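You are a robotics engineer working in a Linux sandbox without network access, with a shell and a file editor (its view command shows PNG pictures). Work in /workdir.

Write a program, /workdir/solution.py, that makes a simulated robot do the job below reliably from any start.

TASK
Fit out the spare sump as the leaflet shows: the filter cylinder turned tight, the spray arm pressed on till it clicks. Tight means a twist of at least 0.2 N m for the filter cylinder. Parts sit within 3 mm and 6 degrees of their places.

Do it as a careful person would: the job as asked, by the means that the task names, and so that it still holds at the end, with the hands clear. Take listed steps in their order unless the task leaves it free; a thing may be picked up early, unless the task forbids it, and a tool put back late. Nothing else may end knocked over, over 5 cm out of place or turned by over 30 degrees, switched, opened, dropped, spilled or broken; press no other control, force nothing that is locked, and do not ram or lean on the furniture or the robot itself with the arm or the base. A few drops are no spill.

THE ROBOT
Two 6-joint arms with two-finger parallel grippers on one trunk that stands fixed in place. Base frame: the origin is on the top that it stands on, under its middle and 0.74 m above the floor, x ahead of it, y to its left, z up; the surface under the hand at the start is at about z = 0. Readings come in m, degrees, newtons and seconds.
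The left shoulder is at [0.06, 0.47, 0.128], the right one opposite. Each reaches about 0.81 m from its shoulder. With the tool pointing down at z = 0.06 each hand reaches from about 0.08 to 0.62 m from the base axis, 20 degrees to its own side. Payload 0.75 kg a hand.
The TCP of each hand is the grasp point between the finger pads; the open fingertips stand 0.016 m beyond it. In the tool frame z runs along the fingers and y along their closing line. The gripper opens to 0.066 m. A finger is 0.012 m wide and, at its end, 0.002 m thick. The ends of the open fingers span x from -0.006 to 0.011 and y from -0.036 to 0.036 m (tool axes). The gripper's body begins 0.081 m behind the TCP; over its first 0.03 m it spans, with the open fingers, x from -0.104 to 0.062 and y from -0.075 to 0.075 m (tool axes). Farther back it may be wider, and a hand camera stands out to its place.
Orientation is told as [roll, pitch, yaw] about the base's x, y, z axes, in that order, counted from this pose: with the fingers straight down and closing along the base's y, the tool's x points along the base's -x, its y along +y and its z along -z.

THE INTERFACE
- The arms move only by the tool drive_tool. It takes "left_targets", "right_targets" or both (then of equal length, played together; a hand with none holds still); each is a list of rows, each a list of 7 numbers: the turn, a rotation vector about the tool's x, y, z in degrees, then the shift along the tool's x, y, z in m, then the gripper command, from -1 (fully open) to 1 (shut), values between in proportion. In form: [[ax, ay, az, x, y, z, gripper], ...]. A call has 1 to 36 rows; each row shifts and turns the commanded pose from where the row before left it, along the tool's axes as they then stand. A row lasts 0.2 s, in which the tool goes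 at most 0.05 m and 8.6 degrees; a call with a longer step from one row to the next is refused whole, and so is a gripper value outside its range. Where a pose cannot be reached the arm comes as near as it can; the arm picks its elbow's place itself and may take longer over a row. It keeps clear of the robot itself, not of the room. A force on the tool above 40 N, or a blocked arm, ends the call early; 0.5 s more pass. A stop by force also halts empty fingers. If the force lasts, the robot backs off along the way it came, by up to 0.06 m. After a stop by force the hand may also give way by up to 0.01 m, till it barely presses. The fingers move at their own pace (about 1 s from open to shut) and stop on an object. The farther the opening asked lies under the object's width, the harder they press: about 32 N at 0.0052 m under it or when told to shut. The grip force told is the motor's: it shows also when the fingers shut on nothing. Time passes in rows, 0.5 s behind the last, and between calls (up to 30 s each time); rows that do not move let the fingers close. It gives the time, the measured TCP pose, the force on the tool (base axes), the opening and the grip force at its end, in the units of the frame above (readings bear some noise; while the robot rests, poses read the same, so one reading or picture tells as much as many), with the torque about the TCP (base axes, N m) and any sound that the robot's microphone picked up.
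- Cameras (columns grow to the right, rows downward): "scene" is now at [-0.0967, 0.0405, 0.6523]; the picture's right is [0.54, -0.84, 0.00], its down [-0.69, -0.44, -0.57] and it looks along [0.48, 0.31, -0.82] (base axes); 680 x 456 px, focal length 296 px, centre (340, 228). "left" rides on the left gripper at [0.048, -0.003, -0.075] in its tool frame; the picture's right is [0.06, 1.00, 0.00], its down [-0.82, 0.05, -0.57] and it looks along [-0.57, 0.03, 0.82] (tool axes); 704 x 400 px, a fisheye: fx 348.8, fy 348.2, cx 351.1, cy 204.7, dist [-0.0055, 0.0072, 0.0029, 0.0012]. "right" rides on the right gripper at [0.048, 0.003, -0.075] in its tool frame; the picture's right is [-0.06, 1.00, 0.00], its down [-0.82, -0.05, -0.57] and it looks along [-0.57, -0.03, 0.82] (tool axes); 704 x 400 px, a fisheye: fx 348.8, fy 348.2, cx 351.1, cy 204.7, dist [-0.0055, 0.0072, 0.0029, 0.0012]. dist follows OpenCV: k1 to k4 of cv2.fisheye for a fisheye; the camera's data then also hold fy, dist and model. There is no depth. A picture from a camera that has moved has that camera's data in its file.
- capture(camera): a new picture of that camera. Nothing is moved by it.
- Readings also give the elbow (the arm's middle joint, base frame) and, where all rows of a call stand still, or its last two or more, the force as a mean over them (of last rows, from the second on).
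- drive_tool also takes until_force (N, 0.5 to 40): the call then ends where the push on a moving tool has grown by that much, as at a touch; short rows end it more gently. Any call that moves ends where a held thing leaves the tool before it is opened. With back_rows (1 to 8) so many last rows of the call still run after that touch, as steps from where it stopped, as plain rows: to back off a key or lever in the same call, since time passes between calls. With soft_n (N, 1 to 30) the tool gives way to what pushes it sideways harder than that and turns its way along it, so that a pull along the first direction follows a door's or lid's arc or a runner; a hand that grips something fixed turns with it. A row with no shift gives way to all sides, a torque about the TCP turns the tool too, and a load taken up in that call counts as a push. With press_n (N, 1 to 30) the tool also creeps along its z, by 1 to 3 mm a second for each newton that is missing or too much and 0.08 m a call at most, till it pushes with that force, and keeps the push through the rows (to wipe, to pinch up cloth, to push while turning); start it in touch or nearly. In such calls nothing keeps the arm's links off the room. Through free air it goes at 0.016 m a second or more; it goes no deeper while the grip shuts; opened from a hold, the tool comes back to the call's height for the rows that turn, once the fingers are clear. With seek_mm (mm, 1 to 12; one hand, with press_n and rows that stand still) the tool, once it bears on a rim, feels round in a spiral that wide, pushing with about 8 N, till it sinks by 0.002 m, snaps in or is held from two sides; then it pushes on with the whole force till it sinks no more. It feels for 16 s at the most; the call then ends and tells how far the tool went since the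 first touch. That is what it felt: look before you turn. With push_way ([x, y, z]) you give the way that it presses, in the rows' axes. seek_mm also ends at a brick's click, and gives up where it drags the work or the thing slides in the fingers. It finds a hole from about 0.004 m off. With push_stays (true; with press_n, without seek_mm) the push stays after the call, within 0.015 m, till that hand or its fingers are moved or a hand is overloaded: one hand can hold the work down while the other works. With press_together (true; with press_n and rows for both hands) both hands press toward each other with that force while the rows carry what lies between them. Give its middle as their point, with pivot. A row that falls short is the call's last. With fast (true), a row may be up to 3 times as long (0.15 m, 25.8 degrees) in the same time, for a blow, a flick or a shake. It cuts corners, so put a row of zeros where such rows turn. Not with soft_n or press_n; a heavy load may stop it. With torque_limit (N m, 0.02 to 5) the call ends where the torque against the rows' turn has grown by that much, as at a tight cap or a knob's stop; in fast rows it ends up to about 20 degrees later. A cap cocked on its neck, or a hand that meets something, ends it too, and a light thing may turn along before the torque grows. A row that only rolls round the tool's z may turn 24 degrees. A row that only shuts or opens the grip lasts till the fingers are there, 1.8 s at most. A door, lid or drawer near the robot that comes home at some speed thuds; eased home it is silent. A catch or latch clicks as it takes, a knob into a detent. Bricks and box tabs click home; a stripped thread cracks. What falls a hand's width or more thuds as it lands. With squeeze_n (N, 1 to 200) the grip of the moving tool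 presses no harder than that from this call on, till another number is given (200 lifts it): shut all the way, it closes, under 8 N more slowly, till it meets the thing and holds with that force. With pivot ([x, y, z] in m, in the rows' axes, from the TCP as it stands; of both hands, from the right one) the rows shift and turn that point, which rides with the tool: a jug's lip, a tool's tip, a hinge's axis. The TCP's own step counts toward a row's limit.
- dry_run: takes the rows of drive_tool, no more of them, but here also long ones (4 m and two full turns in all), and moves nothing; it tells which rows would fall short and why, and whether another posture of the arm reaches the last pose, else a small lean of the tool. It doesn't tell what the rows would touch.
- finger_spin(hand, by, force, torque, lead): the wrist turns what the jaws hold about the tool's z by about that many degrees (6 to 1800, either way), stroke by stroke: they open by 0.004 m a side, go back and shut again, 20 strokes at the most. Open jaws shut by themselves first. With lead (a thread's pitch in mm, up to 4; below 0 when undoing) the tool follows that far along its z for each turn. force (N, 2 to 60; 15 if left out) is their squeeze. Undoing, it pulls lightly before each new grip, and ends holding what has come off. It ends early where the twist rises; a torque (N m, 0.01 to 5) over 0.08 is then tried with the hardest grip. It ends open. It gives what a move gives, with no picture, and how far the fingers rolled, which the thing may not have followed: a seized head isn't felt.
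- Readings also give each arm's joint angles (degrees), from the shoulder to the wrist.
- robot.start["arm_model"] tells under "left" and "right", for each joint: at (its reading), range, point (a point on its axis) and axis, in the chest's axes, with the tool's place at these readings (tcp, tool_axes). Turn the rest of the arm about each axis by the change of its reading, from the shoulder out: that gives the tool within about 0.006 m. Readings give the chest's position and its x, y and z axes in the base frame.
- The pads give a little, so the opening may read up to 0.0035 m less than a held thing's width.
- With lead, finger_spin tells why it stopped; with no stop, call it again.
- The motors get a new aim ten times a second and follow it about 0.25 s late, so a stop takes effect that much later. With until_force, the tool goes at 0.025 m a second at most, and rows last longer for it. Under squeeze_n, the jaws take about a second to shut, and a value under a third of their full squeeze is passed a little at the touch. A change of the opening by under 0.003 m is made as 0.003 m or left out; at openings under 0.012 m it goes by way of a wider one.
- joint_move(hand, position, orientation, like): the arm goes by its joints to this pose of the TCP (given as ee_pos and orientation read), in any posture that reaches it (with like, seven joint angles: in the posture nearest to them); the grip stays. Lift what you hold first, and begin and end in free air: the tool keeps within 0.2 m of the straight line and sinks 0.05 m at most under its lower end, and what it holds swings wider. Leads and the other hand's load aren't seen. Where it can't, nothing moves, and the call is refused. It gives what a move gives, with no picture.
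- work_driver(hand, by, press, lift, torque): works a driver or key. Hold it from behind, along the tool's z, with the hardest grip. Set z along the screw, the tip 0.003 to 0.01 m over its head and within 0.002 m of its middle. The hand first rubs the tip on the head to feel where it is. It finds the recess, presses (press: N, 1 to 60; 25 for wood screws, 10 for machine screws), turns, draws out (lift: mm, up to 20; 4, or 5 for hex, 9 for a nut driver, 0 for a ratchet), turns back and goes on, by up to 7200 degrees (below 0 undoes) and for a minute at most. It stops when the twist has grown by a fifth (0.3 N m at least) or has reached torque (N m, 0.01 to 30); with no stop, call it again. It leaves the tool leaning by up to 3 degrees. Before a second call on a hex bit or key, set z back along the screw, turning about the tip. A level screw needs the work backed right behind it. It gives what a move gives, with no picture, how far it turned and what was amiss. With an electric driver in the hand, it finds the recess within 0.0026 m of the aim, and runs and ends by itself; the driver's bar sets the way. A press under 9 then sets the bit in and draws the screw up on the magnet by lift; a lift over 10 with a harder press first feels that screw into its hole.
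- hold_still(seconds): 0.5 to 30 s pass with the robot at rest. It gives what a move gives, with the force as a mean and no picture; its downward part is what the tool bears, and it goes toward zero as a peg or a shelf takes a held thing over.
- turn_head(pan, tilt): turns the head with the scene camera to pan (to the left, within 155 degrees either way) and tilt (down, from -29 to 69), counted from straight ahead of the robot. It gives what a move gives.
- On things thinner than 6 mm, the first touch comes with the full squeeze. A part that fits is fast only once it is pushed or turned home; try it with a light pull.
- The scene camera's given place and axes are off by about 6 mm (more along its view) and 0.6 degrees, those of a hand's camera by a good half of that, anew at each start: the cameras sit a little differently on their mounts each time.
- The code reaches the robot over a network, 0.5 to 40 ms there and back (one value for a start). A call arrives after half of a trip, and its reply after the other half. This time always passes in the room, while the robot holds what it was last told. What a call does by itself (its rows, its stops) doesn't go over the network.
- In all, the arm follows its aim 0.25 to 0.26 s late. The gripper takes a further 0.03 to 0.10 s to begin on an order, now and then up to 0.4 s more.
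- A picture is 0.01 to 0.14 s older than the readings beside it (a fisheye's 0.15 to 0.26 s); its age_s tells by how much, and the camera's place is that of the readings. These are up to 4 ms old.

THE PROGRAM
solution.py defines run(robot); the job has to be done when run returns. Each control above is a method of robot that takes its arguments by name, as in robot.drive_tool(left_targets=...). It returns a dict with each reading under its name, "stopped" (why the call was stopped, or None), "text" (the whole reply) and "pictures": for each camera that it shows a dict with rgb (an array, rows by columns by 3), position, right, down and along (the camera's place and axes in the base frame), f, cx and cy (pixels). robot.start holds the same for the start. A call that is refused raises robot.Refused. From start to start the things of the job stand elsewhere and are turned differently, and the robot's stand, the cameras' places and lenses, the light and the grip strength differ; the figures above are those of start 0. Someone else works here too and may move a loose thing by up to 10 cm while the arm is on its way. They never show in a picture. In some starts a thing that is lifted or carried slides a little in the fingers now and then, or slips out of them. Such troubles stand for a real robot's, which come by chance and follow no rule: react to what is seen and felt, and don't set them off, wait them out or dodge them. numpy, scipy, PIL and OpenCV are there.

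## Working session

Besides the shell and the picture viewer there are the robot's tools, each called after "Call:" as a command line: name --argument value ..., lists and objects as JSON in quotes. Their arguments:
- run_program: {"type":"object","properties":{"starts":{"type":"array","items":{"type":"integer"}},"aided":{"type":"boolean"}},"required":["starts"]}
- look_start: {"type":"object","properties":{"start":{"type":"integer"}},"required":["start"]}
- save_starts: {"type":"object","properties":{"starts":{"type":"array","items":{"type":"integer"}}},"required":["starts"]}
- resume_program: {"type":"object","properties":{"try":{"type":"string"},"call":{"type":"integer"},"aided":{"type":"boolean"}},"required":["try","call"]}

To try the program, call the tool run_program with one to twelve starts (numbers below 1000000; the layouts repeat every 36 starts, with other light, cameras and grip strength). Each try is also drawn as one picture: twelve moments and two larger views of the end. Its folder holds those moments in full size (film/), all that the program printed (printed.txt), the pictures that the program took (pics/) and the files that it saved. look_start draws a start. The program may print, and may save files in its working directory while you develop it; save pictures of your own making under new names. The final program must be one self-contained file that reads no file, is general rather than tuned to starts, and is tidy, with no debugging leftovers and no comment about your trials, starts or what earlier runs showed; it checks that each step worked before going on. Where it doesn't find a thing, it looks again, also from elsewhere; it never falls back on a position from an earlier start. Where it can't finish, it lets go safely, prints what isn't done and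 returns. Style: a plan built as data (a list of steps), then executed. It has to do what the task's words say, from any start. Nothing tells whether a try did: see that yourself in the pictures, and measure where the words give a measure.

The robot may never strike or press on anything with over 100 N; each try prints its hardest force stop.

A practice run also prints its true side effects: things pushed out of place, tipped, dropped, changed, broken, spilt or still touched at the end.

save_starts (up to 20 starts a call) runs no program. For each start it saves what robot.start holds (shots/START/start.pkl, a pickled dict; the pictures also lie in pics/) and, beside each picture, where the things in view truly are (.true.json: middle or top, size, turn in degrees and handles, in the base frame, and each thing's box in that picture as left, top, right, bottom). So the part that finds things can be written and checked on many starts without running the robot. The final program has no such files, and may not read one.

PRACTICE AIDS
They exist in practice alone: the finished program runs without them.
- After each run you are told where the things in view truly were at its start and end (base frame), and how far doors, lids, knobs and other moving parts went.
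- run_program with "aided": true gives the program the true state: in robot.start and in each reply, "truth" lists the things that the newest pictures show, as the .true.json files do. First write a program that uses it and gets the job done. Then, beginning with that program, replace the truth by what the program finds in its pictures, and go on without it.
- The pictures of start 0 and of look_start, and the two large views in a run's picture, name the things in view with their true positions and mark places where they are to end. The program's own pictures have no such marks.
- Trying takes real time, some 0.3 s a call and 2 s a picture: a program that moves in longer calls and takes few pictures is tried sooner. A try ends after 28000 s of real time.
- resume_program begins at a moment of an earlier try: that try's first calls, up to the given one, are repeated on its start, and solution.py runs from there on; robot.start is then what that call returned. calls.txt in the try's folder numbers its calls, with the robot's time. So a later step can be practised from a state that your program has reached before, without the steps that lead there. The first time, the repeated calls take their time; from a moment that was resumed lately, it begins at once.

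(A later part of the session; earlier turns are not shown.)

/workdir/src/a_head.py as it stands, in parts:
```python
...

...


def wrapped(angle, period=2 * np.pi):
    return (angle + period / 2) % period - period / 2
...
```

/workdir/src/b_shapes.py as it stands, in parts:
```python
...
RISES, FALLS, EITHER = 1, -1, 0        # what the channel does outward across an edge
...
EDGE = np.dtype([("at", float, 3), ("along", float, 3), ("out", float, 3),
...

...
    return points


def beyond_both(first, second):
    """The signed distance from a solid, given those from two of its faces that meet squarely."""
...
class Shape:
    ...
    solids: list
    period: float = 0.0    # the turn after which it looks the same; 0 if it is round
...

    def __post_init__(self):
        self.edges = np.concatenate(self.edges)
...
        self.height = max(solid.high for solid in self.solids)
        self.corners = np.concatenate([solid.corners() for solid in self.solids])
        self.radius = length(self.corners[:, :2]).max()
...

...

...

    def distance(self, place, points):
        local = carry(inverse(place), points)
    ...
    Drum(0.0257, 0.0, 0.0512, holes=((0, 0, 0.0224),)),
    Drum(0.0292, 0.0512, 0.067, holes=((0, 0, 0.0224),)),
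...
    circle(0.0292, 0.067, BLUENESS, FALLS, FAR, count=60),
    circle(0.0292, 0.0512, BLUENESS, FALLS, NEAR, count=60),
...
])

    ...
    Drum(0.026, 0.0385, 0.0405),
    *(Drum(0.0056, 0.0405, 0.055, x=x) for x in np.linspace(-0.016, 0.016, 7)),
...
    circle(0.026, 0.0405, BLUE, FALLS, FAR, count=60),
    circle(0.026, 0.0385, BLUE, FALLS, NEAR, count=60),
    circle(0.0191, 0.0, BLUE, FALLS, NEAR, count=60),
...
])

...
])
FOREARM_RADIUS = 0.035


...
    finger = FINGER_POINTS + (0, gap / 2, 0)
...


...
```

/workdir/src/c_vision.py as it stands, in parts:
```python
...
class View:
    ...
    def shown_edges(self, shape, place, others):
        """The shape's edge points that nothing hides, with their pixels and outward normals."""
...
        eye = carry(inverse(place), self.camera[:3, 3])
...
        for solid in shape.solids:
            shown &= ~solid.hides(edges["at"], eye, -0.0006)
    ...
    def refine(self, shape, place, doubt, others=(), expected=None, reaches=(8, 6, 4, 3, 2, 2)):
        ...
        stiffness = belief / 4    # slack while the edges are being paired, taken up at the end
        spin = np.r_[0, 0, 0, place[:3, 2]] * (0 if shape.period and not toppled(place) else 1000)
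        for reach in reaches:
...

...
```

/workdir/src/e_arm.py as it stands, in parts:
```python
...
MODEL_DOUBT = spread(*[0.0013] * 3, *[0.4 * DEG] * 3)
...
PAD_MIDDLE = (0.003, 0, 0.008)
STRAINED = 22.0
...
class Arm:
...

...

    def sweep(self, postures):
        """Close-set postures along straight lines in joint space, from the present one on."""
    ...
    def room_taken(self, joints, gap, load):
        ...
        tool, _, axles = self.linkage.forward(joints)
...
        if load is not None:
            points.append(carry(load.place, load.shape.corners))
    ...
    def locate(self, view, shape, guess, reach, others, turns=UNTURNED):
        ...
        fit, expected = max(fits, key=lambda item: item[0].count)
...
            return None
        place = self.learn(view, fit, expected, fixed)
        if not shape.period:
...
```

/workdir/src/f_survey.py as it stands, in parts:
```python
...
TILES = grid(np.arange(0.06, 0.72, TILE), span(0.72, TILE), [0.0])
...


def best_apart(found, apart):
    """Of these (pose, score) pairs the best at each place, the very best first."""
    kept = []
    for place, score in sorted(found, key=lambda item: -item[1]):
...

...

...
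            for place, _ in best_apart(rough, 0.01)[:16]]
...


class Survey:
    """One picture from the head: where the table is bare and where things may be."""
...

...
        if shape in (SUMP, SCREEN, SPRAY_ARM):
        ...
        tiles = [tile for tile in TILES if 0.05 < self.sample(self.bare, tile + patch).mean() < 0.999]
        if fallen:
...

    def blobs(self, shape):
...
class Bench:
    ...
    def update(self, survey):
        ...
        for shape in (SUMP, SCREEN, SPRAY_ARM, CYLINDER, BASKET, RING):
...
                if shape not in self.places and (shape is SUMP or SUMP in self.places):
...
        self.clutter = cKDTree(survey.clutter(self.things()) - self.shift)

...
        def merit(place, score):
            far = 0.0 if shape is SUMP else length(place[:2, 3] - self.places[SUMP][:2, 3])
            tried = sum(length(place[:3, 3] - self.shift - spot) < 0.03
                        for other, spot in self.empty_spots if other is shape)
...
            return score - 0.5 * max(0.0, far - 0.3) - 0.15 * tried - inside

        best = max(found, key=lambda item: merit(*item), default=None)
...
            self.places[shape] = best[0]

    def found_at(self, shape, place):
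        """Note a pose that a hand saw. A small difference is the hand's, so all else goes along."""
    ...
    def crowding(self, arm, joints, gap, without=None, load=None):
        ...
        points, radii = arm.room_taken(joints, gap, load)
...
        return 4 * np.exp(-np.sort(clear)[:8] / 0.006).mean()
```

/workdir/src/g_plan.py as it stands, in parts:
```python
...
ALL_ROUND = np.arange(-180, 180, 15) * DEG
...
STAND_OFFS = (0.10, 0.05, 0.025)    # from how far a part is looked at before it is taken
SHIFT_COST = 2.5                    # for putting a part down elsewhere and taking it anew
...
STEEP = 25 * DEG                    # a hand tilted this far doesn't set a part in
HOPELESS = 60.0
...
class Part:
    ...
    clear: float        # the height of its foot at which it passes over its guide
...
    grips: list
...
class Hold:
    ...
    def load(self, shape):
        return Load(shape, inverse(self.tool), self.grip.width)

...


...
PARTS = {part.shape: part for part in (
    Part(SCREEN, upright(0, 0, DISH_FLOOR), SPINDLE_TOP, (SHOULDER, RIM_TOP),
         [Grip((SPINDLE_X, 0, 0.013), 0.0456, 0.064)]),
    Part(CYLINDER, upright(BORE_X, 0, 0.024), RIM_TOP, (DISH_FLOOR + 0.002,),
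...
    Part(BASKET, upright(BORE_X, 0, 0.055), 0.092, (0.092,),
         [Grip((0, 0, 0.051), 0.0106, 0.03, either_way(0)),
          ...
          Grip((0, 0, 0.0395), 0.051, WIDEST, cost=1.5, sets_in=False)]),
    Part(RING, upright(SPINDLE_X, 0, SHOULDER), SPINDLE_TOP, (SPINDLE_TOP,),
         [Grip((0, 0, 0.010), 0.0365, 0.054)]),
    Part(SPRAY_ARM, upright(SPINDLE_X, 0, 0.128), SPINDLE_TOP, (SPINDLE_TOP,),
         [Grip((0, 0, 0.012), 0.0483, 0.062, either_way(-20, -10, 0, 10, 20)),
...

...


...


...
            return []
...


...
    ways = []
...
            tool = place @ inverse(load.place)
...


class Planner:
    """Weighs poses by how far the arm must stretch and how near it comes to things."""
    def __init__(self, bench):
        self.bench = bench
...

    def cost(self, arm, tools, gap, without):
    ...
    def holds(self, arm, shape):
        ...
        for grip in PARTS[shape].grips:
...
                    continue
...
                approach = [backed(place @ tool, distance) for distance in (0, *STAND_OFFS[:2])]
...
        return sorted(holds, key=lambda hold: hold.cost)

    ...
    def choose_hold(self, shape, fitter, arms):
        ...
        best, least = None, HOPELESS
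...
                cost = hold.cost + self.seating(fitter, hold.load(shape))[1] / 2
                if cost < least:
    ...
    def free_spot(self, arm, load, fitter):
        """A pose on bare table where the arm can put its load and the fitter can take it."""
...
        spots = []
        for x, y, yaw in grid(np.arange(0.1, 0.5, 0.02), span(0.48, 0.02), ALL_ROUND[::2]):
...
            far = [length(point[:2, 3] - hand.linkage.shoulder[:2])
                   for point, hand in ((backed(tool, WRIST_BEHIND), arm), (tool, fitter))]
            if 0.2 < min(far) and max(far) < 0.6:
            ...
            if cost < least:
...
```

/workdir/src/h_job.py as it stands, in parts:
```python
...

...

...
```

```bash
cd /workdir && cp -r src src_026 && cat > ed.py <<'E'
def sub(f,a,b):
    f='/workdir/src/'+f; s=open(f).read(); assert s.count(a)==1,(f,a,s.count(a)); open(f,'w').write(s.replace(a,b))
def between(f,a,z,b):
    f='/workdir/src/'+f; s=open(f).read(); assert s.count(a)==1,(f,a,s.count(a)); i=s.index(a); j=s.index(z,i); open(f,'w').write(s[:i]+b+s[j:])
E
python3 - <<'E'
from ed import *
# ---- head
sub('a_head.py','''def wrapped(''','''def toppled(t):
    return lean_of(t) > 60 * DEG


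def wrapped(''')
# ---- shapes
sub('b_shapes.py','''FAR, NEAR, ALL = -1, 1, 0              # on which side of the thing, for the camera, it shows''',
'''FAR, FLANK, NEAR, ALL = -1, 0, 1, 2    # on which side of the thing it shows, seen from above''')
sub('b_shapes.py','''def beyond_both(''','''def flanks(radius, low, high, channel, sign, count):
    """Points all over a cylinder's wall, of which those on its outline will show."""
    points = np.concatenate([circle(radius, z, channel, sign, FLANK, count=70)
                             for z in np.linspace(low, high, count + 2)[1:-1]])
    points["along"] = UP
    return points


def beyond_both(''')
between('b_shapes.py','''    period: float = 0.0    # the turn''','''    def distance(self, place''','''    period: float = 0.0    # the turn after which it looks the same; 0 if it is round
    leans: tuple = ()      # at which it comes to rest when it topples over
    toppled_edges: np.ndarray = None

    def __post_init__(self):
        self.edges = np.concatenate(self.edges)
        self.toppled_edges = np.concatenate(self.toppled_edges or [self.edges])
        self.height = max(solid.high for solid in self.solids)
        self.corners = np.concatenate([solid.corners() for solid in self.solids])
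        self.radius = length(self.corners[:, :2]).max()
        self.rests = [np.eye(4)]
        for lean in self.leans:
            axes = turn((0, lean, 0)) @ turn(UP * 90 * DEG)
            foot = (-np.sin(lean) * self.height / 2, 0, -(self.corners @ axes[2]).min())
            self.rests.append(pose(foot, axes))

    def headings(self, place, step):
        """Turns about the vertical that cover all the ways in which it can look as it rests."""
        lying = abs(place[2, 2]) < 0.9
        return yawings(np.pi if lying else self.period / 2, step)

    def lowest(self, place):
        return carry(place, self.corners)[:, 2].min()

''')
sub('b_shapes.py','''    Drum(0.0292, 0.0512, 0.067, holes=((0, 0, 0.0224),)),
])''','''    Drum(0.0292, 0.0512, 0.067, holes=((0, 0, 0.0224),)),
], leans=(86 * DEG, 180 * DEG), toppled_edges=[
    circle(0.0292, 0.067, BLUENESS, FALLS, FAR, count=60),
    circle(0.0292, 0.0512, BLUENESS, FALLS, NEAR, count=60),
    circle(0.0255, 0.0512, BLUENESS, RISES, FAR),
    flanks(0.0292, 0.0512, 0.067, BLUENESS, FALLS, count=6),
    circle(0.0257, 0.0, RED, RISES, NEAR, count=60),
    flanks(0.0257, 0.0, 0.0067, RED, RISES, count=2),
])''')
sub('b_shapes.py','''    *(Drum(0.0056, 0.0405, 0.055, x=x) for x in np.linspace(-0.016, 0.016, 7)),
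], np.pi)''','''    *(Drum(0.0056, 0.0405, 0.055, x=x) for x in np.linspace(-0.016, 0.016, 7)),
], np.pi, leans=(80 * DEG, 143 * DEG), toppled_edges=[
    circle(0.026, 0.0405, BLUE, FALLS, FAR, count=60),
    circle(0.026, 0.0385, BLUE, FALLS, NEAR, count=60),
    circle(0.0191, 0.0, BLUE, FALLS, NEAR, count=60),
    flanks(0.0191, 0.0, 0.0385, BLUE, FALLS, count=12),
])''')
# ---- vision
between('c_vision.py','''        edges = shape.edges
''','''        for solid in shape.solids:''','''        edges = shape.toppled_edges if toppled(place) else shape.edges
        eye = carry(inverse(place), self.camera[:3, 3])
        facing = (unit((eye - edges["at"])[:, :2]) * edges["out"][:, :2]).sum(1)
        side = np.sign(facing * (eye[2] - edges["at"][:, 2])) * (abs(facing) > 0.045)
        edges = edges[(edges["side"] == ALL) | (edges["side"] == side)]
        shown = np.ones(len(edges), bool)
''')
sub('c_vision.py','''(0 if shape.period else 1000)''','''(0 if shape.period and not toppled(place) else 1000)''')
open('src/c_vision.py','a').write('''
    def find_askew(self, shape, guess, reach, turns, others):
        """The pose of a thing near the guess that doesn't rest squarely on the table, or None."""
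        leans = grid(span(20 * DEG, 10 * DEG), span(20 * DEG, 10 * DEG), [0.0])
        doubt = spread(*[0.01] * 3, *[10 * DEG] * 3)
        fits = [self.refine(shape, start, doubt, others)
                for rough, _ in self.search(shape, guess, reach, 0.012, turns, others)[:2]
                for start, _ in self.search(shape, rough, 0.008, 0.012, leans, others)[:3]]
        fit = max(fits, key=lambda fit: fit.count)
        return fit.pose if fit.good and fit.support > 0.7 else None
''')
# ---- arm
sub('e_arm.py','''    def sweep(self''','''    def lift(self, height):
        """Raise the tool, drawing it in as far as the arm's reach asks for."""
        goal = raised(self.tool, height)
        *outward, rise = backed(goal, WRIST_BEHIND)[:3, 3] - self.linkage.shoulder
        beyond = max(0.0, length(outward) - np.sqrt(LONGEST_REACH ** 2 - rise ** 2))
        self.move(pose(-beyond * unit(np.r_[outward, 0])) @ goal, 0.01)

    def sweep(self''')
sub('e_arm.py','''        if not fit.good:
            return None
        place = self.learn(''','''        way, doubt = offset(expected, fit.pose), self.sighting(expected, fixed)[1]
        if not fit.good or (not fixed and way @ np.linalg.solve(doubt, way) > IMPLAUSIBLE):
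            return None
        place = self.learn(''')
sub('e_arm.py','''PAD_MIDDLE = (''','''IMPLAUSIBLE = 5.0 ** 2    # standard deviations, squared
PAD_MIDDLE = (''')
sub('e_arm.py','''        finger = FINGER_POINTS + (0, gap / 2, 0)
        points = [HAND_POINTS, finger, finger * (1, -1, 1)]
''','''        points = [HAND_POINTS, finger_points(gap)]
''')
sub('b_shapes.py','''FOREARM_RADIUS = 0.035''','''FOREARM_RADIUS = 0.035


def finger_points(gap):
    finger = FINGER_POINTS + (0, gap / 2, 0)
    return np.r_[finger, finger * (1, -1, 1)]


def headroom(tool, gap):
    """How far the hand could still go down before it comes too near the table."""
    return min(carry(tool, HAND_POINTS)[:, 2].min() - 0.01,
               carry(tool, finger_points(gap))[:, 2].min() + 0.001)''')
# ---- survey
between('f_survey.py','def comb(','class Survey','''def comb(view, shape, starts, others):
    """The poses within a tile of these at which the shape's edges match, with scores."""
    def turns(place):
        return yawings(2 * DEG, 2 * DEG) if shape is LEAFLET else shape.headings(place, 20 * DEG)

    rough = [view.search(shape, start, TILE / 2, turns=turns(start))[0] for start in starts]
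    fine = [view.search(shape, place, 0.006, turns=turns(place) / 10, others=others)[0]
            for place, _ in best_apart(rough, 0.01)[:16]]
    return best_apart(fine, max(0.02, shape.radius))


''')
sub('f_survey.py','''    def find(self, shape, others):
        """The shape's likely poses on the table with their scores, the best first."""''','''    def find(self, shape, others, fallen=False):
        """The shape's likely poses with their scores; if it has fallen, also odd ones."""''')
sub('f_survey.py','''        return comb(self.view, shape, tiles, others, yawings(2 * DEG * (shape is LEAFLET), 2 * DEG))
''','''        if fallen:
            tiles += list(carry(dict(others)[SUMP], DISH_TILES))
        rests = shape.rests if fallen else shape.rests[:1]
        return comb(self.view, shape, [pose(tile) @ rest for tile in tiles for rest in rests], others)
''')
sub('f_survey.py','''

def best_apart''','''DISH_TILES = grid((-TILE / 2, TILE / 2), (-TILE / 2, TILE / 2), [DISH_FLOOR + 0.002])


def best_apart''')
between('f_survey.py','''            if shape not in self.places and (shape is SUMP''','''    def found_at''','''            for fallen, least in ((False, 0.7), (True, 0.55)):
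                if shape not in self.places and (shape is SUMP or SUMP in self.places):
                    self.choose(shape, survey.find(shape, self.things(), fallen), least)
        self.clutter = cKDTree(survey.clutter(self.things()) - self.shift)

    def choose(self, shape, found, least):
        """Note the likeliest of these (pose, score) pairs, if it is likely enough."""
        def merit(place, score):
            far = 0.0 if shape is SUMP else length(place[:2, 3] - self.places[SUMP][:2, 3])
            tried = sum(length(place[:3, 3] - self.shift - spot) < 0.03
                        for other, spot in self.empty_spots if other is shape)
            middle = carry(place, [UP * shape.height / 2])
            inside = any(other.distance(spot, middle) < 0.004 for other, spot in self.things())
            return score - 0.5 * max(0.0, far - 0.3) - 0.15 * tried - inside

        best = max(found, key=lambda item: merit(*item), default=None)
        if best is not None and merit(*best) > least:
            self.places[shape] = best[0]

''')
sub('f_survey.py','''        clear = self.distances(points, without) - radii
        clear[:len(HAND_POINTS)] = np.minimum(clear, points[:, 2])[:len(HAND_POINTS)]
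''','''        may_go_low = np.arange(len(points)) >= len(HAND_POINTS)
        clear = np.minimum(self.distances(points, without), points[:, 2] + 0.025 * may_go_low) - radii
''')
# ---- plan
sub('g_plan.py','''TILTS = np.array([0, 6, -6, 12, -12, 20, -20, 30, 38]) * DEG''','''TILTS = np.array([0, 6, -6, 12, -12, 20, -20, 30, -30, 38, -38, 45, -45, 52]) * DEG''')
sub('g_plan.py','''STEEP = 25''','''RIGHTING_COST = 12.0                # for each further move that it takes to stand it upright
RETRY_COST = 4.0                    # for a hold like one that has failed
STEEP = 25''')
sub('g_plan.py','''    mouth: float        # the height of its foot at the last edge that it can catch on''','''    mouths: tuple       # the heights of its foot at the edges that it can catch on''')
sub('g_plan.py','SPINDLE_TOP, RIM_TOP,\n','SPINDLE_TOP, (SHOULDER, RIM_TOP),\n')
sub('g_plan.py','''RIM_TOP, DISH_FLOOR + 0.002,
         [Grip((0, 0, 0.059), 0.056, WIDEST)], play=0.006),''','''RIM_TOP, (DISH_FLOOR + 0.002,),
         [Grip((0, 0, 0.059), 0.056, WIDEST),
          Grip((0, 0, 0.005), 0.0505, WIDEST, cost=1.0, sets_in=False)], play=0.006),''')
sub('g_plan.py','0.092, 0.092,','0.092, (0.092,),')
sub('g_plan.py','SHOULDER), SPINDLE_TOP, SPINDLE_TOP,','SHOULDER), SPINDLE_TOP, (SPINDLE_TOP,),')
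sub('g_plan.py','0.128), SPINDLE_TOP, SPINDLE_TOP,','0.128), SPINDLE_TOP, (SPINDLE_TOP,),')
sub('g_plan.py','''        return Load(shape, inverse(self.tool), self.grip.width)
''','''        return Load(shape, inverse(self.tool), self.grip.width)

    def is_like(self, other):
        return (self.arm is other.arm and self.grip is other.grip
                and length(offset(self.tool, other.tool)[3:]) < 25 * DEG)
''')
sub('g_plan.py','''class Planner:''','''def tilt_of(tool):
    return lean_of(tool @ pose(axes=TOOL_DOWN))


def tilt_cost(tool):
    return (tilt_of(tool) / (20 * DEG)) ** 2


def ways_to_grip(grip, place):
    """The hand's poses in the part's frame; a toppled part is gripped with level fingertips."""
    yaws, level = ALL_ROUND if grip.yaws is None else grip.yaws, np.eye(3)
    if toppled(place):
        level = place[:3, :3].T @ turn(UP * bearing((0, 0), place[:2, 2]))
        if grip.yaws is not None:
            return []
        if place[2, 2] > -0.9:
            yaws = either_way(0)
    return [pose(grip.middle, level @ hand_axes(yaw, tilt)) @ inverse(pose(PAD_MIDDLE))
            for yaw, tilt in grid(yaws, TILTS)]


def resting(load):
    """The cost and the pose of the best way for a load to rest when it is put on the table."""
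    ways = []
    for rank, rest in enumerate(load.shape.rests):
        for spin in either_way(0) - bearing((0, 0), load.place[1]):
            place = rest @ upright(0, 0, 0, spin)
            tool = place @ inverse(load.place)
            too_low = max(0.0, -headroom(tool, load.width))
            ways.append((RIGHTING_COST * (rank + too_low / 0.003) + tilt_cost(tool), place))
    return min(ways, key=lambda way: way[0])


class Planner:''')
sub('g_plan.py','''        self.bench = bench
''','''        self.bench = bench
        self.failed_holds = []
''')
between('g_plan.py','''            yaws = ALL_ROUND if grip.yaws is None else grip.yaws
            for yaw, tilt''','''        return sorted(holds''','''            for tool in ways_to_grip(grip, place):
                if headroom(place @ tool, grip.opening) < 0:
                    continue
                hold = Hold(arm, grip, tool, grip.cost)
                approach = [backed(place @ tool, distance) for distance in (0, *STAND_OFFS[:2])]
                hold.cost += self.cost(arm, approach, grip.opening, shape)
                if hold.cost < HOPELESS:
                    hold.cost += max(tilt_cost(place @ tool), resting(hold.load(shape))[0])
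                    hold.cost += RETRY_COST * sum(map(hold.is_like, self.failed_holds))
                    holds.append(hold)
''')
sub('g_plan.py','''        for hold in holds:
            if hold.cost < least and hold.grip.sets_in and lean_of(hold.tool @ pose(axes=TOOL_DOWN)) < STEEP:
''','''        for hold in holds if lean_of(self.bench.places[shape]) < 3 * DEG else []:
            if hold.cost < least and hold.grip.sets_in and tilt_of(hold.tool) < STEEP:
''')
between('g_plan.py','''        shape, now = load.shape, arm.tool @ load.place''','''            if cost < min(least, 10):''','''        shape, rest, now = load.shape, resting(load)[1], arm.tool
        outline = carry(rest, shape.corners)
        foot = np.concatenate([outline * (share, share, 0) + UP * 0.01 for share in (1, 0.5)])
        spots = []
        for x, y, yaw in grid(np.arange(0.1, 0.5, 0.02), span(0.48, 0.02), ALL_ROUND[::2]):
            spot = upright(x, y, 0, yaw)
            tool = spot @ rest @ inverse(load.place)
            far = [length(point[:2, 3] - hand.linkage.shoulder[:2])
                   for point, hand in ((backed(tool, WRIST_BEHIND), arm), (tool, fitter))]
            if 0.2 < min(far) and max(far) < 0.6:
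                way = length(tool[:2, 3] - now[:2, 3]) + 0.1 * length(tool[:3, 1] - now[:3, 1])
                stretch = (max(0.0, max(far) - 0.45) / 0.07) ** 2
                top_away = (spot @ rest)[:2, 2] @ unit((x, y) - fitter.linkage.shoulder[:2])
                spots.append((spot, 2 * way + stretch + top_away))
        best, least = None, HOPELESS
        for spot, cost in sorted(spots, key=lambda item: item[1]):
            place = spot @ rest
            if cost < least:
                cost += 20 * np.exp(-self.bench.distances(carry(spot, foot), shape).min() / 0.01)
''')
# ---- job
sub('h_job.py','''                return
        raise Trouble(f"the {shape.name} is nowhere to be seen")
''','''                return
        if shape is SUMP or not self.look_behind_sump(shape):
            raise Trouble(f"the {shape.name} is nowhere to be seen")

    def look_behind_sump(self, shape):
        """Search the table that the sump hides from the head with the fitter's camera."""
        arm = self.fitter
        for aside in (-0.06, 0.06):
            point = self.bench.places[SUMP][:3, 3] + (0.14, aside, 0)
            tools = [upright(*point, yaw) @ pose((-0.06, 0, 0.18), TOOL_DOWN) for yaw in ALL_ROUND]
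            self.travel(arm, min(tools, key=lambda tool: self.planner.cost(arm, [tool], WIDEST, None)))
            tiles = point + DISH_TILES * (1, 1, 0)
            starts = [pose(tile) @ rest for tile in tiles for rest in shape.rests]
            self.bench.choose(shape, comb(arm.picture(), shape, starts, self.bench.things()), 0.6)
            if shape in self.bench.places:
                return True
        return False
''')
sub('h_job.py','''        for arm in self.arms:
            self.park(arm)
        for pan, tilt''','''        self.clear_hands()
        self.planner.failed_holds.clear()
        for pan, tilt''')
between('h_job.py','''        guess = self.bench.places[shape]
        place = arm.locate(arm.picture()''','''    def approach''','''        guess, view, others = self.bench.places[shape], arm.picture(), self.in_the_way(arm, shape)
        place = arm.locate(view, shape, guess, reach, others, turns)
        if place is not None:
            self.bench.found_at(shape, slid(guess, place))
            return place
        place = view.find_askew(shape, guess, reach, turns, others)
        if place is None:
            self.bench.missed_at(shape)
            raise Trouble(f"the {shape.name} isn't where it was")
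        self.bench.found_at(shape, place)
        return place

''')
between('h_job.py','''            turns = yawings(*{SCREEN''','''        raise Trouble(f"the {shape.name} is never''','''            turns = shape.headings(expected, 4 * DEG if shape is SCREEN else 10 * DEG)
            if shape is SPRAY_ARM or toppled(expected):
                turns = turns / 6
            surprise = offset(expected, self.sight(hold.arm, shape, 0.035, turns))
            if length(surprise[:2]) < 0.025 and length(surprise[3:]) < 10 * DEG:
                return hold, direct
''')
sub('h_job.py','''        foot = (arm.tool @ centred)[2, 3]
        lift = 0.05 if foot < 0.015 else PARTS[shape].clear + 0.015 - foot
        arm.move(raised(arm.tool, max(lift, 0.03)), 0.01)
''','''        foot = shape.lowest(arm.tool @ centred)
        arm.lift(0.05 if foot < 0.015 else max(PARTS[shape].clear + 0.015 - foot, 0.03))
''')
sub('h_job.py','''        place = arm.release()
        self.bench.places[shape] = upright(*place[:2, 3], 0, yaw_of(place))
''','''        self.bench.places[shape] = slid(spot, arm.release())
''')
sub('h_job.py','''        for _ in range(3):
            hold, direct = self.approach(shape)
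            self.take(shape, hold)
''','''        for _ in range(5):
            hold, direct = self.approach(shape)
            self.planner.failed_holds.append(hold)
            self.take(shape, hold)
            self.planner.failed_holds.clear()
''')
between('h_job.py','''        self.travel(arm, tool_at(part.clear + 0.025))''','''    def inspect''','''        def passes(mouth, goal, aside):
            """One try to get the foot past this edge and down to the goal."""
            arm.settle(tool_at(mouth + 0.006, aside))
            above, line = arm.aim, tool_at(mouth, aside)
            if not arm.lower(line, tool_at(mouth - 0.004)[2, 3], 0.0025):
                arm.lower(line, tool_at(goal - 0.008)[2, 3], leeway=0.0015)
            if arm.tool[2, 3] < tool_at(goal + part.play)[2, 3]:
                return True
            arm.go_back(raised(above, 0.003))
            return False

        self.travel(arm, tool_at(part.clear + 0.025))
        sump = look()
        arm.move(tool_at(part.clear + 0.01), 0.006)
        goals = [mouth + 0.018 for mouth in part.mouths[1:]] + [seat[2, 3]]
        for mouth, goal in zip(part.mouths, goals):
            for aside in PECKS:
                sump = look()
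                if passes(mouth, goal, aside):
                    break
            else:
                raise Trouble(f"the {part.shape.name} doesn't go in")
        arm.move(raised(arm.tool, 0.0015), 0.002)

''')
sub('h_job.py','''                foot = (arm.tool @ arm.load.place)[2, 3]
                arm.move(raised(arm.tool, max(0.0, SPINDLE_TOP + 0.015 - foot)), 0.008)
''','''                foot = arm.load.shape.lowest(arm.tool @ arm.load.place)
                arm.lift(max(0.0, SPINDLE_TOP + 0.015 - foot))
''')
sub('h_job.py','''                arm.set_opening(min(WIDEST, arm.gap + 0.012))
                arm.move(raised(arm.tool, min(0.06, 0.21 - arm.tool[2, 3])), 0.008)
''','''                arm.set_opening(min(WIDEST, arm.gap + 0.012))
                arm.lift(min(0.06, 0.21 - arm.tool[2, 3]))
''')
sub('h_job.py','''                    arm.move(raised(arm.tool, 0.06), 0.008)
            with''','''                    arm.lift(0.06)
            with''')
E
export OMP_NUM_THREADS=1 OPENBLAS_NUM_THREADS=1; cat > t35.py <<'E'
# survey of fallen parts
from core import *
import re,time,sys
for s in (34,3,6,9,2):
    fs=sorted(glob.glob(f'runs/027_start{s}/scene*.pkl'),key=lambda f:int(re.findall(r'\d+',f)[-1]))
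    b=Bench(); b.update(Survey(pickle.load(open(fs[0],'rb'))))
    b.fitted=[SCREEN]; b.places[SCREEN]=b.places[SUMP]@PARTS[SCREEN].seat
    sv=Survey(pickle.load(open(fs[-3],'rb'))); t=time.process_time(); b.update(sv); t=time.process_time()-t
    print(s,'%.0fs'%t,[(sh.name[-4:],*(carry(p,UP*sh.height/2)*1e3).round().astype(int).tolist(),int(lean_of(p)/DEG)) for sh,p in b.places.items() if sh not in (SUMP,SCREEN)])
    for sh in (CYLINDER,):
        print('    ',[(round(float(sc),2),*(carry(p,UP*sh.height/2)*1e3).round().astype(int).tolist(),int(lean_of(p)/DEG),int(bearing((0,0),p[:2,2])/DEG)) for p,sc in sv.find(sh,b.things(sh),True)[:4]])
E
timeout 550 python3 t35.py
```

```text
34 28s [(' arm', 344, 80, 11, 0), ('nder', 466, 0, 28, 86), ('sket', 356, -68, 28, 0), ('ring', 148, 40, 6, 0)]
     [(0.93, 466, 0, 28, 86, -109), (0.81, 444, -51, 28, 86, 63), (0.76, 280, -716, 28, 86, 41), (0.64, 377, -83, 28, 86, 142)]
3 25s [(' arm', 325, 80, 11, 0), ('nder', 396, -80, 34, 180), ('sket', 342, -21, 28, 0), ('ring', 360, -157, 6, 0)]
     [(0.87, 396, -80, 34, 180, 0), (0.8, 359, 310, 28, 86, 67), (0.8, 287, -733, 28, 86, 41), (0.77, 403, -83, 28, 86, 172)]
6 21s [(' arm', 292, -240, 11, 0), ('nder', 488, -244, 34, 180), ('sket', 368, -379, 28, 0), ('ring', 526, -320, 6, 0)]
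     [(0.82, 488, -244, 34, 180, 0), (0.72, 420, 316, 28, 86, 162), (0.71, 422, 333, 28, 86, -156), (0.69, 373, -4, 28, 86, 109)]
9 25s [(' arm', 356, -224, 11, 0), ('nder', 457, -66, 28, 86), ('sket', 445, -309, 28, 0), ('ring', 101, -222, 6, 0)]
     [(0.92, 457, -66, 28, 86, 86), (0.86, 357, -131, 28, 86, -71), (0.68, 478, -747, 28, 86, -41), (0.65, 404, 310, 28, 86, -180)]
2 27s [(' arm', 351, -312, 11, 0), ('nder', 383, -367, 28, 86), ('sket', 345, -497, 28, 0), ('ring', 264, -384, 6, 0)]
     [(0.96, 383, -367, 28, 86, -149), (0.81, 355, -228, 28, 86, -72), (0.7, 417, 234, 28, 86, -156), (0.64, 413, 209, 28, 86, 145)]
```

```bash
cd /workdir && ls && wc -l src/*.py && cat mk.py && cat exp/trace.py && cat exp/drop.py
```

```text
__pycache__
all_ba.pkl
all_ba3.pkl
ba.py
ba2.py
ba3.py
ba_all.py
ba_fing.py
ba_sump.py
cal.pkl
core.py
ed.py
edgestat.py
exp
fitsio.py
kin0.py
lg.sh
lib0.py
mk.py
mont.py
pics
runs
sd.py
shots
showlog.py
sl.py
sm.py
solution.py
src
src_021
src_025
src_026
start0
sump_ba.pkl
t1.py
t10.py
t11.py
t12.py
t13.py
t14.py
t15.py
t16.py
t17.py
t18.py
t19.py
t2.py
t20.py
t21.py
t22.py
t3.py
t30.py
t31.py
t32.py
t33.py
t34.py
t35.py
t4.py
t5.py
t6.py
t7.py
t8.py
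t9.py
tab.py
v
vis0.py
zoomfit.py
  143 src/a_head.py
  284 src/b_shapes.py
  191 src/c_vision.py
   65 src/d_kin.py
  267 src/e_arm.py
  154 src/f_survey.py
  248 src/g_plan.py
  422 src/h_job.py
 1774 total
# usage: python3 mk.py [last module letter] [experiment file]  -> solution.py
import sys,glob
last=sys.argv[1] if len(sys.argv)>1 else 'z'
t=''.join(open(f).read().rstrip('\n')+'\n\n\n' for f in sorted(glob.glob(f'/workdir/src/[a-{last}]*.py'))).rstrip('\n')+'\n'
for f in sys.argv[2:]: t+='\n\n'+open(f).read()
open('/workdir/solution.py','w').write(t)
import pickle, traceback, time, functools
np.set_printoptions(linewidth=200,suppress=True)
LOG=open('log.txt','w'); FITS=[]; NPIC=[0]; CALLS=[0]; TRUTH={}
def say(*a): print(*a,file=LOG,flush=True)
U=np.array([1e3,1e3,1e3,57.3,57.3,57.3])
def fmt(t): return 'None' if t is None else f"{(t[:3,3]*1e3).round(1)} z{(np.degrees(t[:2,2])).round(1)} yaw{np.degrees(yaw_of(t)):.1f}"
class Rec:
    def __init__(s,robot): s.r=robot; s.start=robot.start; s.Refused=robot.Refused; s.k=0
    def __getattr__(s,name):
        def call(**k):
            r=getattr(s.r,name)(**k); CALLS[0]+=1
            for t in r.get('truth') or []:
                if isinstance(t,dict) and 'name' in t: TRUTH[t['name'].replace('short ','')]=(CALLS[0],t['centre'],t['yaw'],t['tilt'])
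            extra=[l for l in r['text'].split('\n') if l and not l.startswith(('left_','right_','chest','head pan','t:','right joints','left joints','stops so far','stopped in'))]
            if name=='drive_tool' and (extra or r['stopped']): say(f'  #{CALLS[0]}',r['stopped'],extra)
            if name=='capture' and k['camera']=='scene': s.k+=1; pickle.dump(r['pictures']['scene'],open(f'scene{s.k}.pkl','wb'))
            return r
        return call
def draw(view,shape,place,others,tag):
    FITS.append((tag,view.rgb.astype(np.uint8),view.camera,view.focal,view.centre,view.fisheye,np.packbits(view.usable),[(shape.name,place,[(o.name,p) for o,p in others])]))
    im=np.clip((view.rgb[:,:,::-1]/255.)**.75*255,0,255).astype(np.uint8).copy()
    im[~view.usable]=(im[~view.usable]*.7+(40,0,0)).astype(np.uint8)
    e,px,n=view.shown_edges(shape,place,others)
    for u,v in px[view.usable[view.index(px)]]: cv2.circle(im,(int(u*4),int(v*4)),4,(0,255,0),-1,cv2.LINE_AA,2)
    cv2.putText(im,f"{NPIC[0]} {tag}",(5,20),0,0.7,(0,255,255),2); cv2.imwrite(f'd{NPIC[0]:03d}.jpg',im); NPIC[0]+=1
def wrap(cls,name,after=None,before=None):
    f=getattr(cls,name)
    @functools.wraps(f)
    def g(*a,**k):
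        c=before(*a,**k) if before else None
        r=f(*a,**k)
        if after: after(r,c,*a,**k)
        return r
    setattr(cls,name,g)
    for s in PLAN:
        if s.skill is f: s.skill=g
def tr(sh):
    t=TRUTH.get(sh.name); return '' if t is None or t[0]<CALLS[0]-1 else f' T{t[1:]}'
PEND=[]; CONF=[False]
wrap(View,'confirm',None,lambda *a: CONF.__setitem__(0,True))
def _refine(r,c,v,shape,place,doubt,others=(),expected=None,**k): PEND.append((r,v,shape,place,doubt,others,expected,v.camera.copy()))
def flush(*a,**k):
    if not PEND: return
    conf=CONF[0]; CONF[0]=False
    r,v,shape,place,doubt,others,expected,cam=max(PEND,key=lambda x:x[0].count*((1.15 if x is PEND[0] else x[0].support>.65) if conf else 1)); PEND.clear()
    if shape.name!='fingers': draw(v,shape,r.pose,others,f'{shape.name} {r.support:.2f}'); FITS[-1]+=((expected,doubt),)
    if shape.name!='fingers' or r.support<.8: say(f'    d{NPIC[0]-1} #{CALLS[0]} {shape.name[-8:]} {r.support:.2f} n{r.count}',(offset(place if expected is None else expected,r.pose)*U).round(1),tr(shape))
wrap(View,'refine',_refine)
wrap(Arm,'learn',None,flush)
for n in ('locate','measure_load','find_mount'): wrap(Arm,n,flush)
wrap(Job,'inspect',flush)
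wrap(Arm,'learn',lambda r,c,a,*x,**k: say('      ->',fmt(r),'slack',np.degrees(a.slack).round(1)))
wrap(Arm,'measure_load',lambda r,c,a,*x: say('    load slide',None if r is None else (offset(a.load.place,r)*U).round(1),'gap',a.gap))
ZS=[]
def _low0(a,*x,**k): ZS.clear(); return a.tool[2,3]
wrap(Arm,'move',lambda r,c,a,*x,**k: ZS.append(f'{a.tool[2,3]*1e3:.0f}:{a.force[2]:.0f}'))
wrap(Arm,'lower',lambda r,c,a,line,floor,*x,**k: say(f'   #{CALLS[0]} lower {c*1e3:.0f}>{floor*1e3:.0f}',r,' '.join(ZS[-5:]),'F',a.force,'off',(offset(line,a.tool)*U).round(1)[:2],'' if a.load is None else f'foot {(a.tool@a.load.place)[2,3]*1e3:.1f}',tr(a.load.shape) if a.load else ''),_low0)
wrap(Arm,'settle',lambda r,c,a,t,*x: say(f'   #{CALLS[0]} settle({CALLS[0]-c})',(offset(t,a.tool)*U).round(1)),lambda *a:CALLS[0])
wrap(Arm,'set_opening',lambda r,c,a,o: say(f'   #{CALLS[0]} open',o,a.gap,'F',a.force,a.torque,fmt(a.tool)))
def _hold(r,c,p,sh,*a):
    h=r[0]; T=p.bench.places[sh]@h.tool; say(f' #{CALLS[0]} HOLD {sh.name} {h.arm.side} direct={r[1]} w{h.grip.width} z{h.grip.middle[2]} yaw{np.degrees(wrapped(np.arctan2(T[1,1],T[0,1])-np.pi/2)):.0f} tilt{-np.degrees(np.arcsin(T[2,0])):.0f} cost{h.cost:.1f} at',fmt(p.bench.places[sh]))
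wrap(Planner,'choose_hold',_hold)
wrap(Planner,'free_spot',lambda r,*a: say(' SPOT',fmt(r)))
wrap(Planner,'stroke',lambda r,*a: say(' STROKE',np.degrees(r).round()))
wrap(Planner,'route',lambda r,c,p,a,g: say(f'  #{CALLS[0]} route {a.side} n{len(r)} to',(g[:3,3]*1e3).round(),'worst %.1f'%max(p.bench.crowding(a,j,max(a.gap,a.opening),a.load and a.load.shape,a.load) for j in r)))
wrap(Bench,'update',lambda r,c,b,s: say(f' #{CALLS[0]} SURVEY',[(sh.name.split()[-1][:4],*(p[:2,3]*1e3).round().astype(int).tolist(),int(np.degrees(yaw_of(p)))) for sh,p in b.things()]))
wrap(Job,'inspect',lambda r,c,j,sh: say('  INSPECT',sh.name,fmt(r)))
wrap(Job,'travel',lambda r,c,j,a,g: say('     arrived',(offset(g,a.tool)*U).round(1),'F',a.force))
def _drive(r,c,a,steps,**o):
    if VERBOSE[0] or o: say(f'    #{CALLS[0]} drive {len(steps)}',fmt(a.tool),'F',a.force,a.torque)
VERBOSE=[False]; wrap(Arm,'drive',_drive)
wrap(Job,'twist',lambda r,c,j,m: say('  TWIST',None if r is None else round(r/DEG),'of',round(m/DEG),'z',round(j.fitter.tool[2,3]*1e3,1)))
for n in ('twist','press_home'): wrap(Job,n,lambda *a: VERBOSE.__setitem__(0,False),lambda *a: VERBOSE.__setitem__(0,True))
for n in ('get_bearings','fit','tighten','press_home','put_down','set_in','recover','take'):
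    wrap(Job,n,None,lambda j,*a,n=n: say(f'== #{CALLS[0]} {time.process_time():.0f}s {n}',*[x.name for x in a if isinstance(x,Shape)]))
_print=print
def print(*a,**k):
    if 'file' not in k: _print('!!',*a,file=LOG,flush=True)
    _print(*a,**k)
_run=run
def run(robot):
    try: _run(Rec(robot))
    except Exception: say(traceback.format_exc()); raise
    finally: pickle.dump(FITS,open('fits.pkl','wb'))
DROPPED=set(); ROWS=lambda: 6
_follow=Arm.follow
def follow(self,path):
    if self.load is not None and len(path)>10 and self.load.shape not in DROPPED and INROUTE[0]:
        sh=self.load.shape; DROPPED.add(sh); k=min(ROWS(),len(path)-2)
        drive=self.drive
        def cut(steps,**o):
            g=float(np.clip(1-2*(self.load.width+0.012)/WIDEST,-1,1))
            rows=[[*np.degrees(turn_vector(s[:3,:3])).tolist(),*s[:3,3].tolist(),1.0 if i<k-2 else g] for i,s in enumerate(steps[:k])]
            self.load=None
            self.take_reading(self.robot.drive_tool(**{self.side+'_targets':rows}))
            self.aim=self.told_tool
        self.drive=cut
        try: _follow(self,path)
        finally: del self.drive
        self.take_reading(self.robot.hold_still(seconds=1.0))
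        say('DROP',sh.name,'from',fmt(self.tool)); LAST.append(sh)
        raise Trouble(f'the {sh.name} was let go')
    return _follow(self,path)
Arm.follow=follow
INROUTE=[False]; LAST=[]
_travel=Job.travel
def travel(j,a,g):
    INROUTE[0]=True
    try: _travel(j,a,g)
    finally: INROUTE[0]=False
Job.travel=travel
def _landed(r,c,b,s):
    while LAST: sh=LAST.pop(); say('LANDED',sh.name,TRUTH.get(sh.name),'now',CALLS[0],'found',fmt(b.places.get(sh)))
wrap(Bench,'update',_landed)
```

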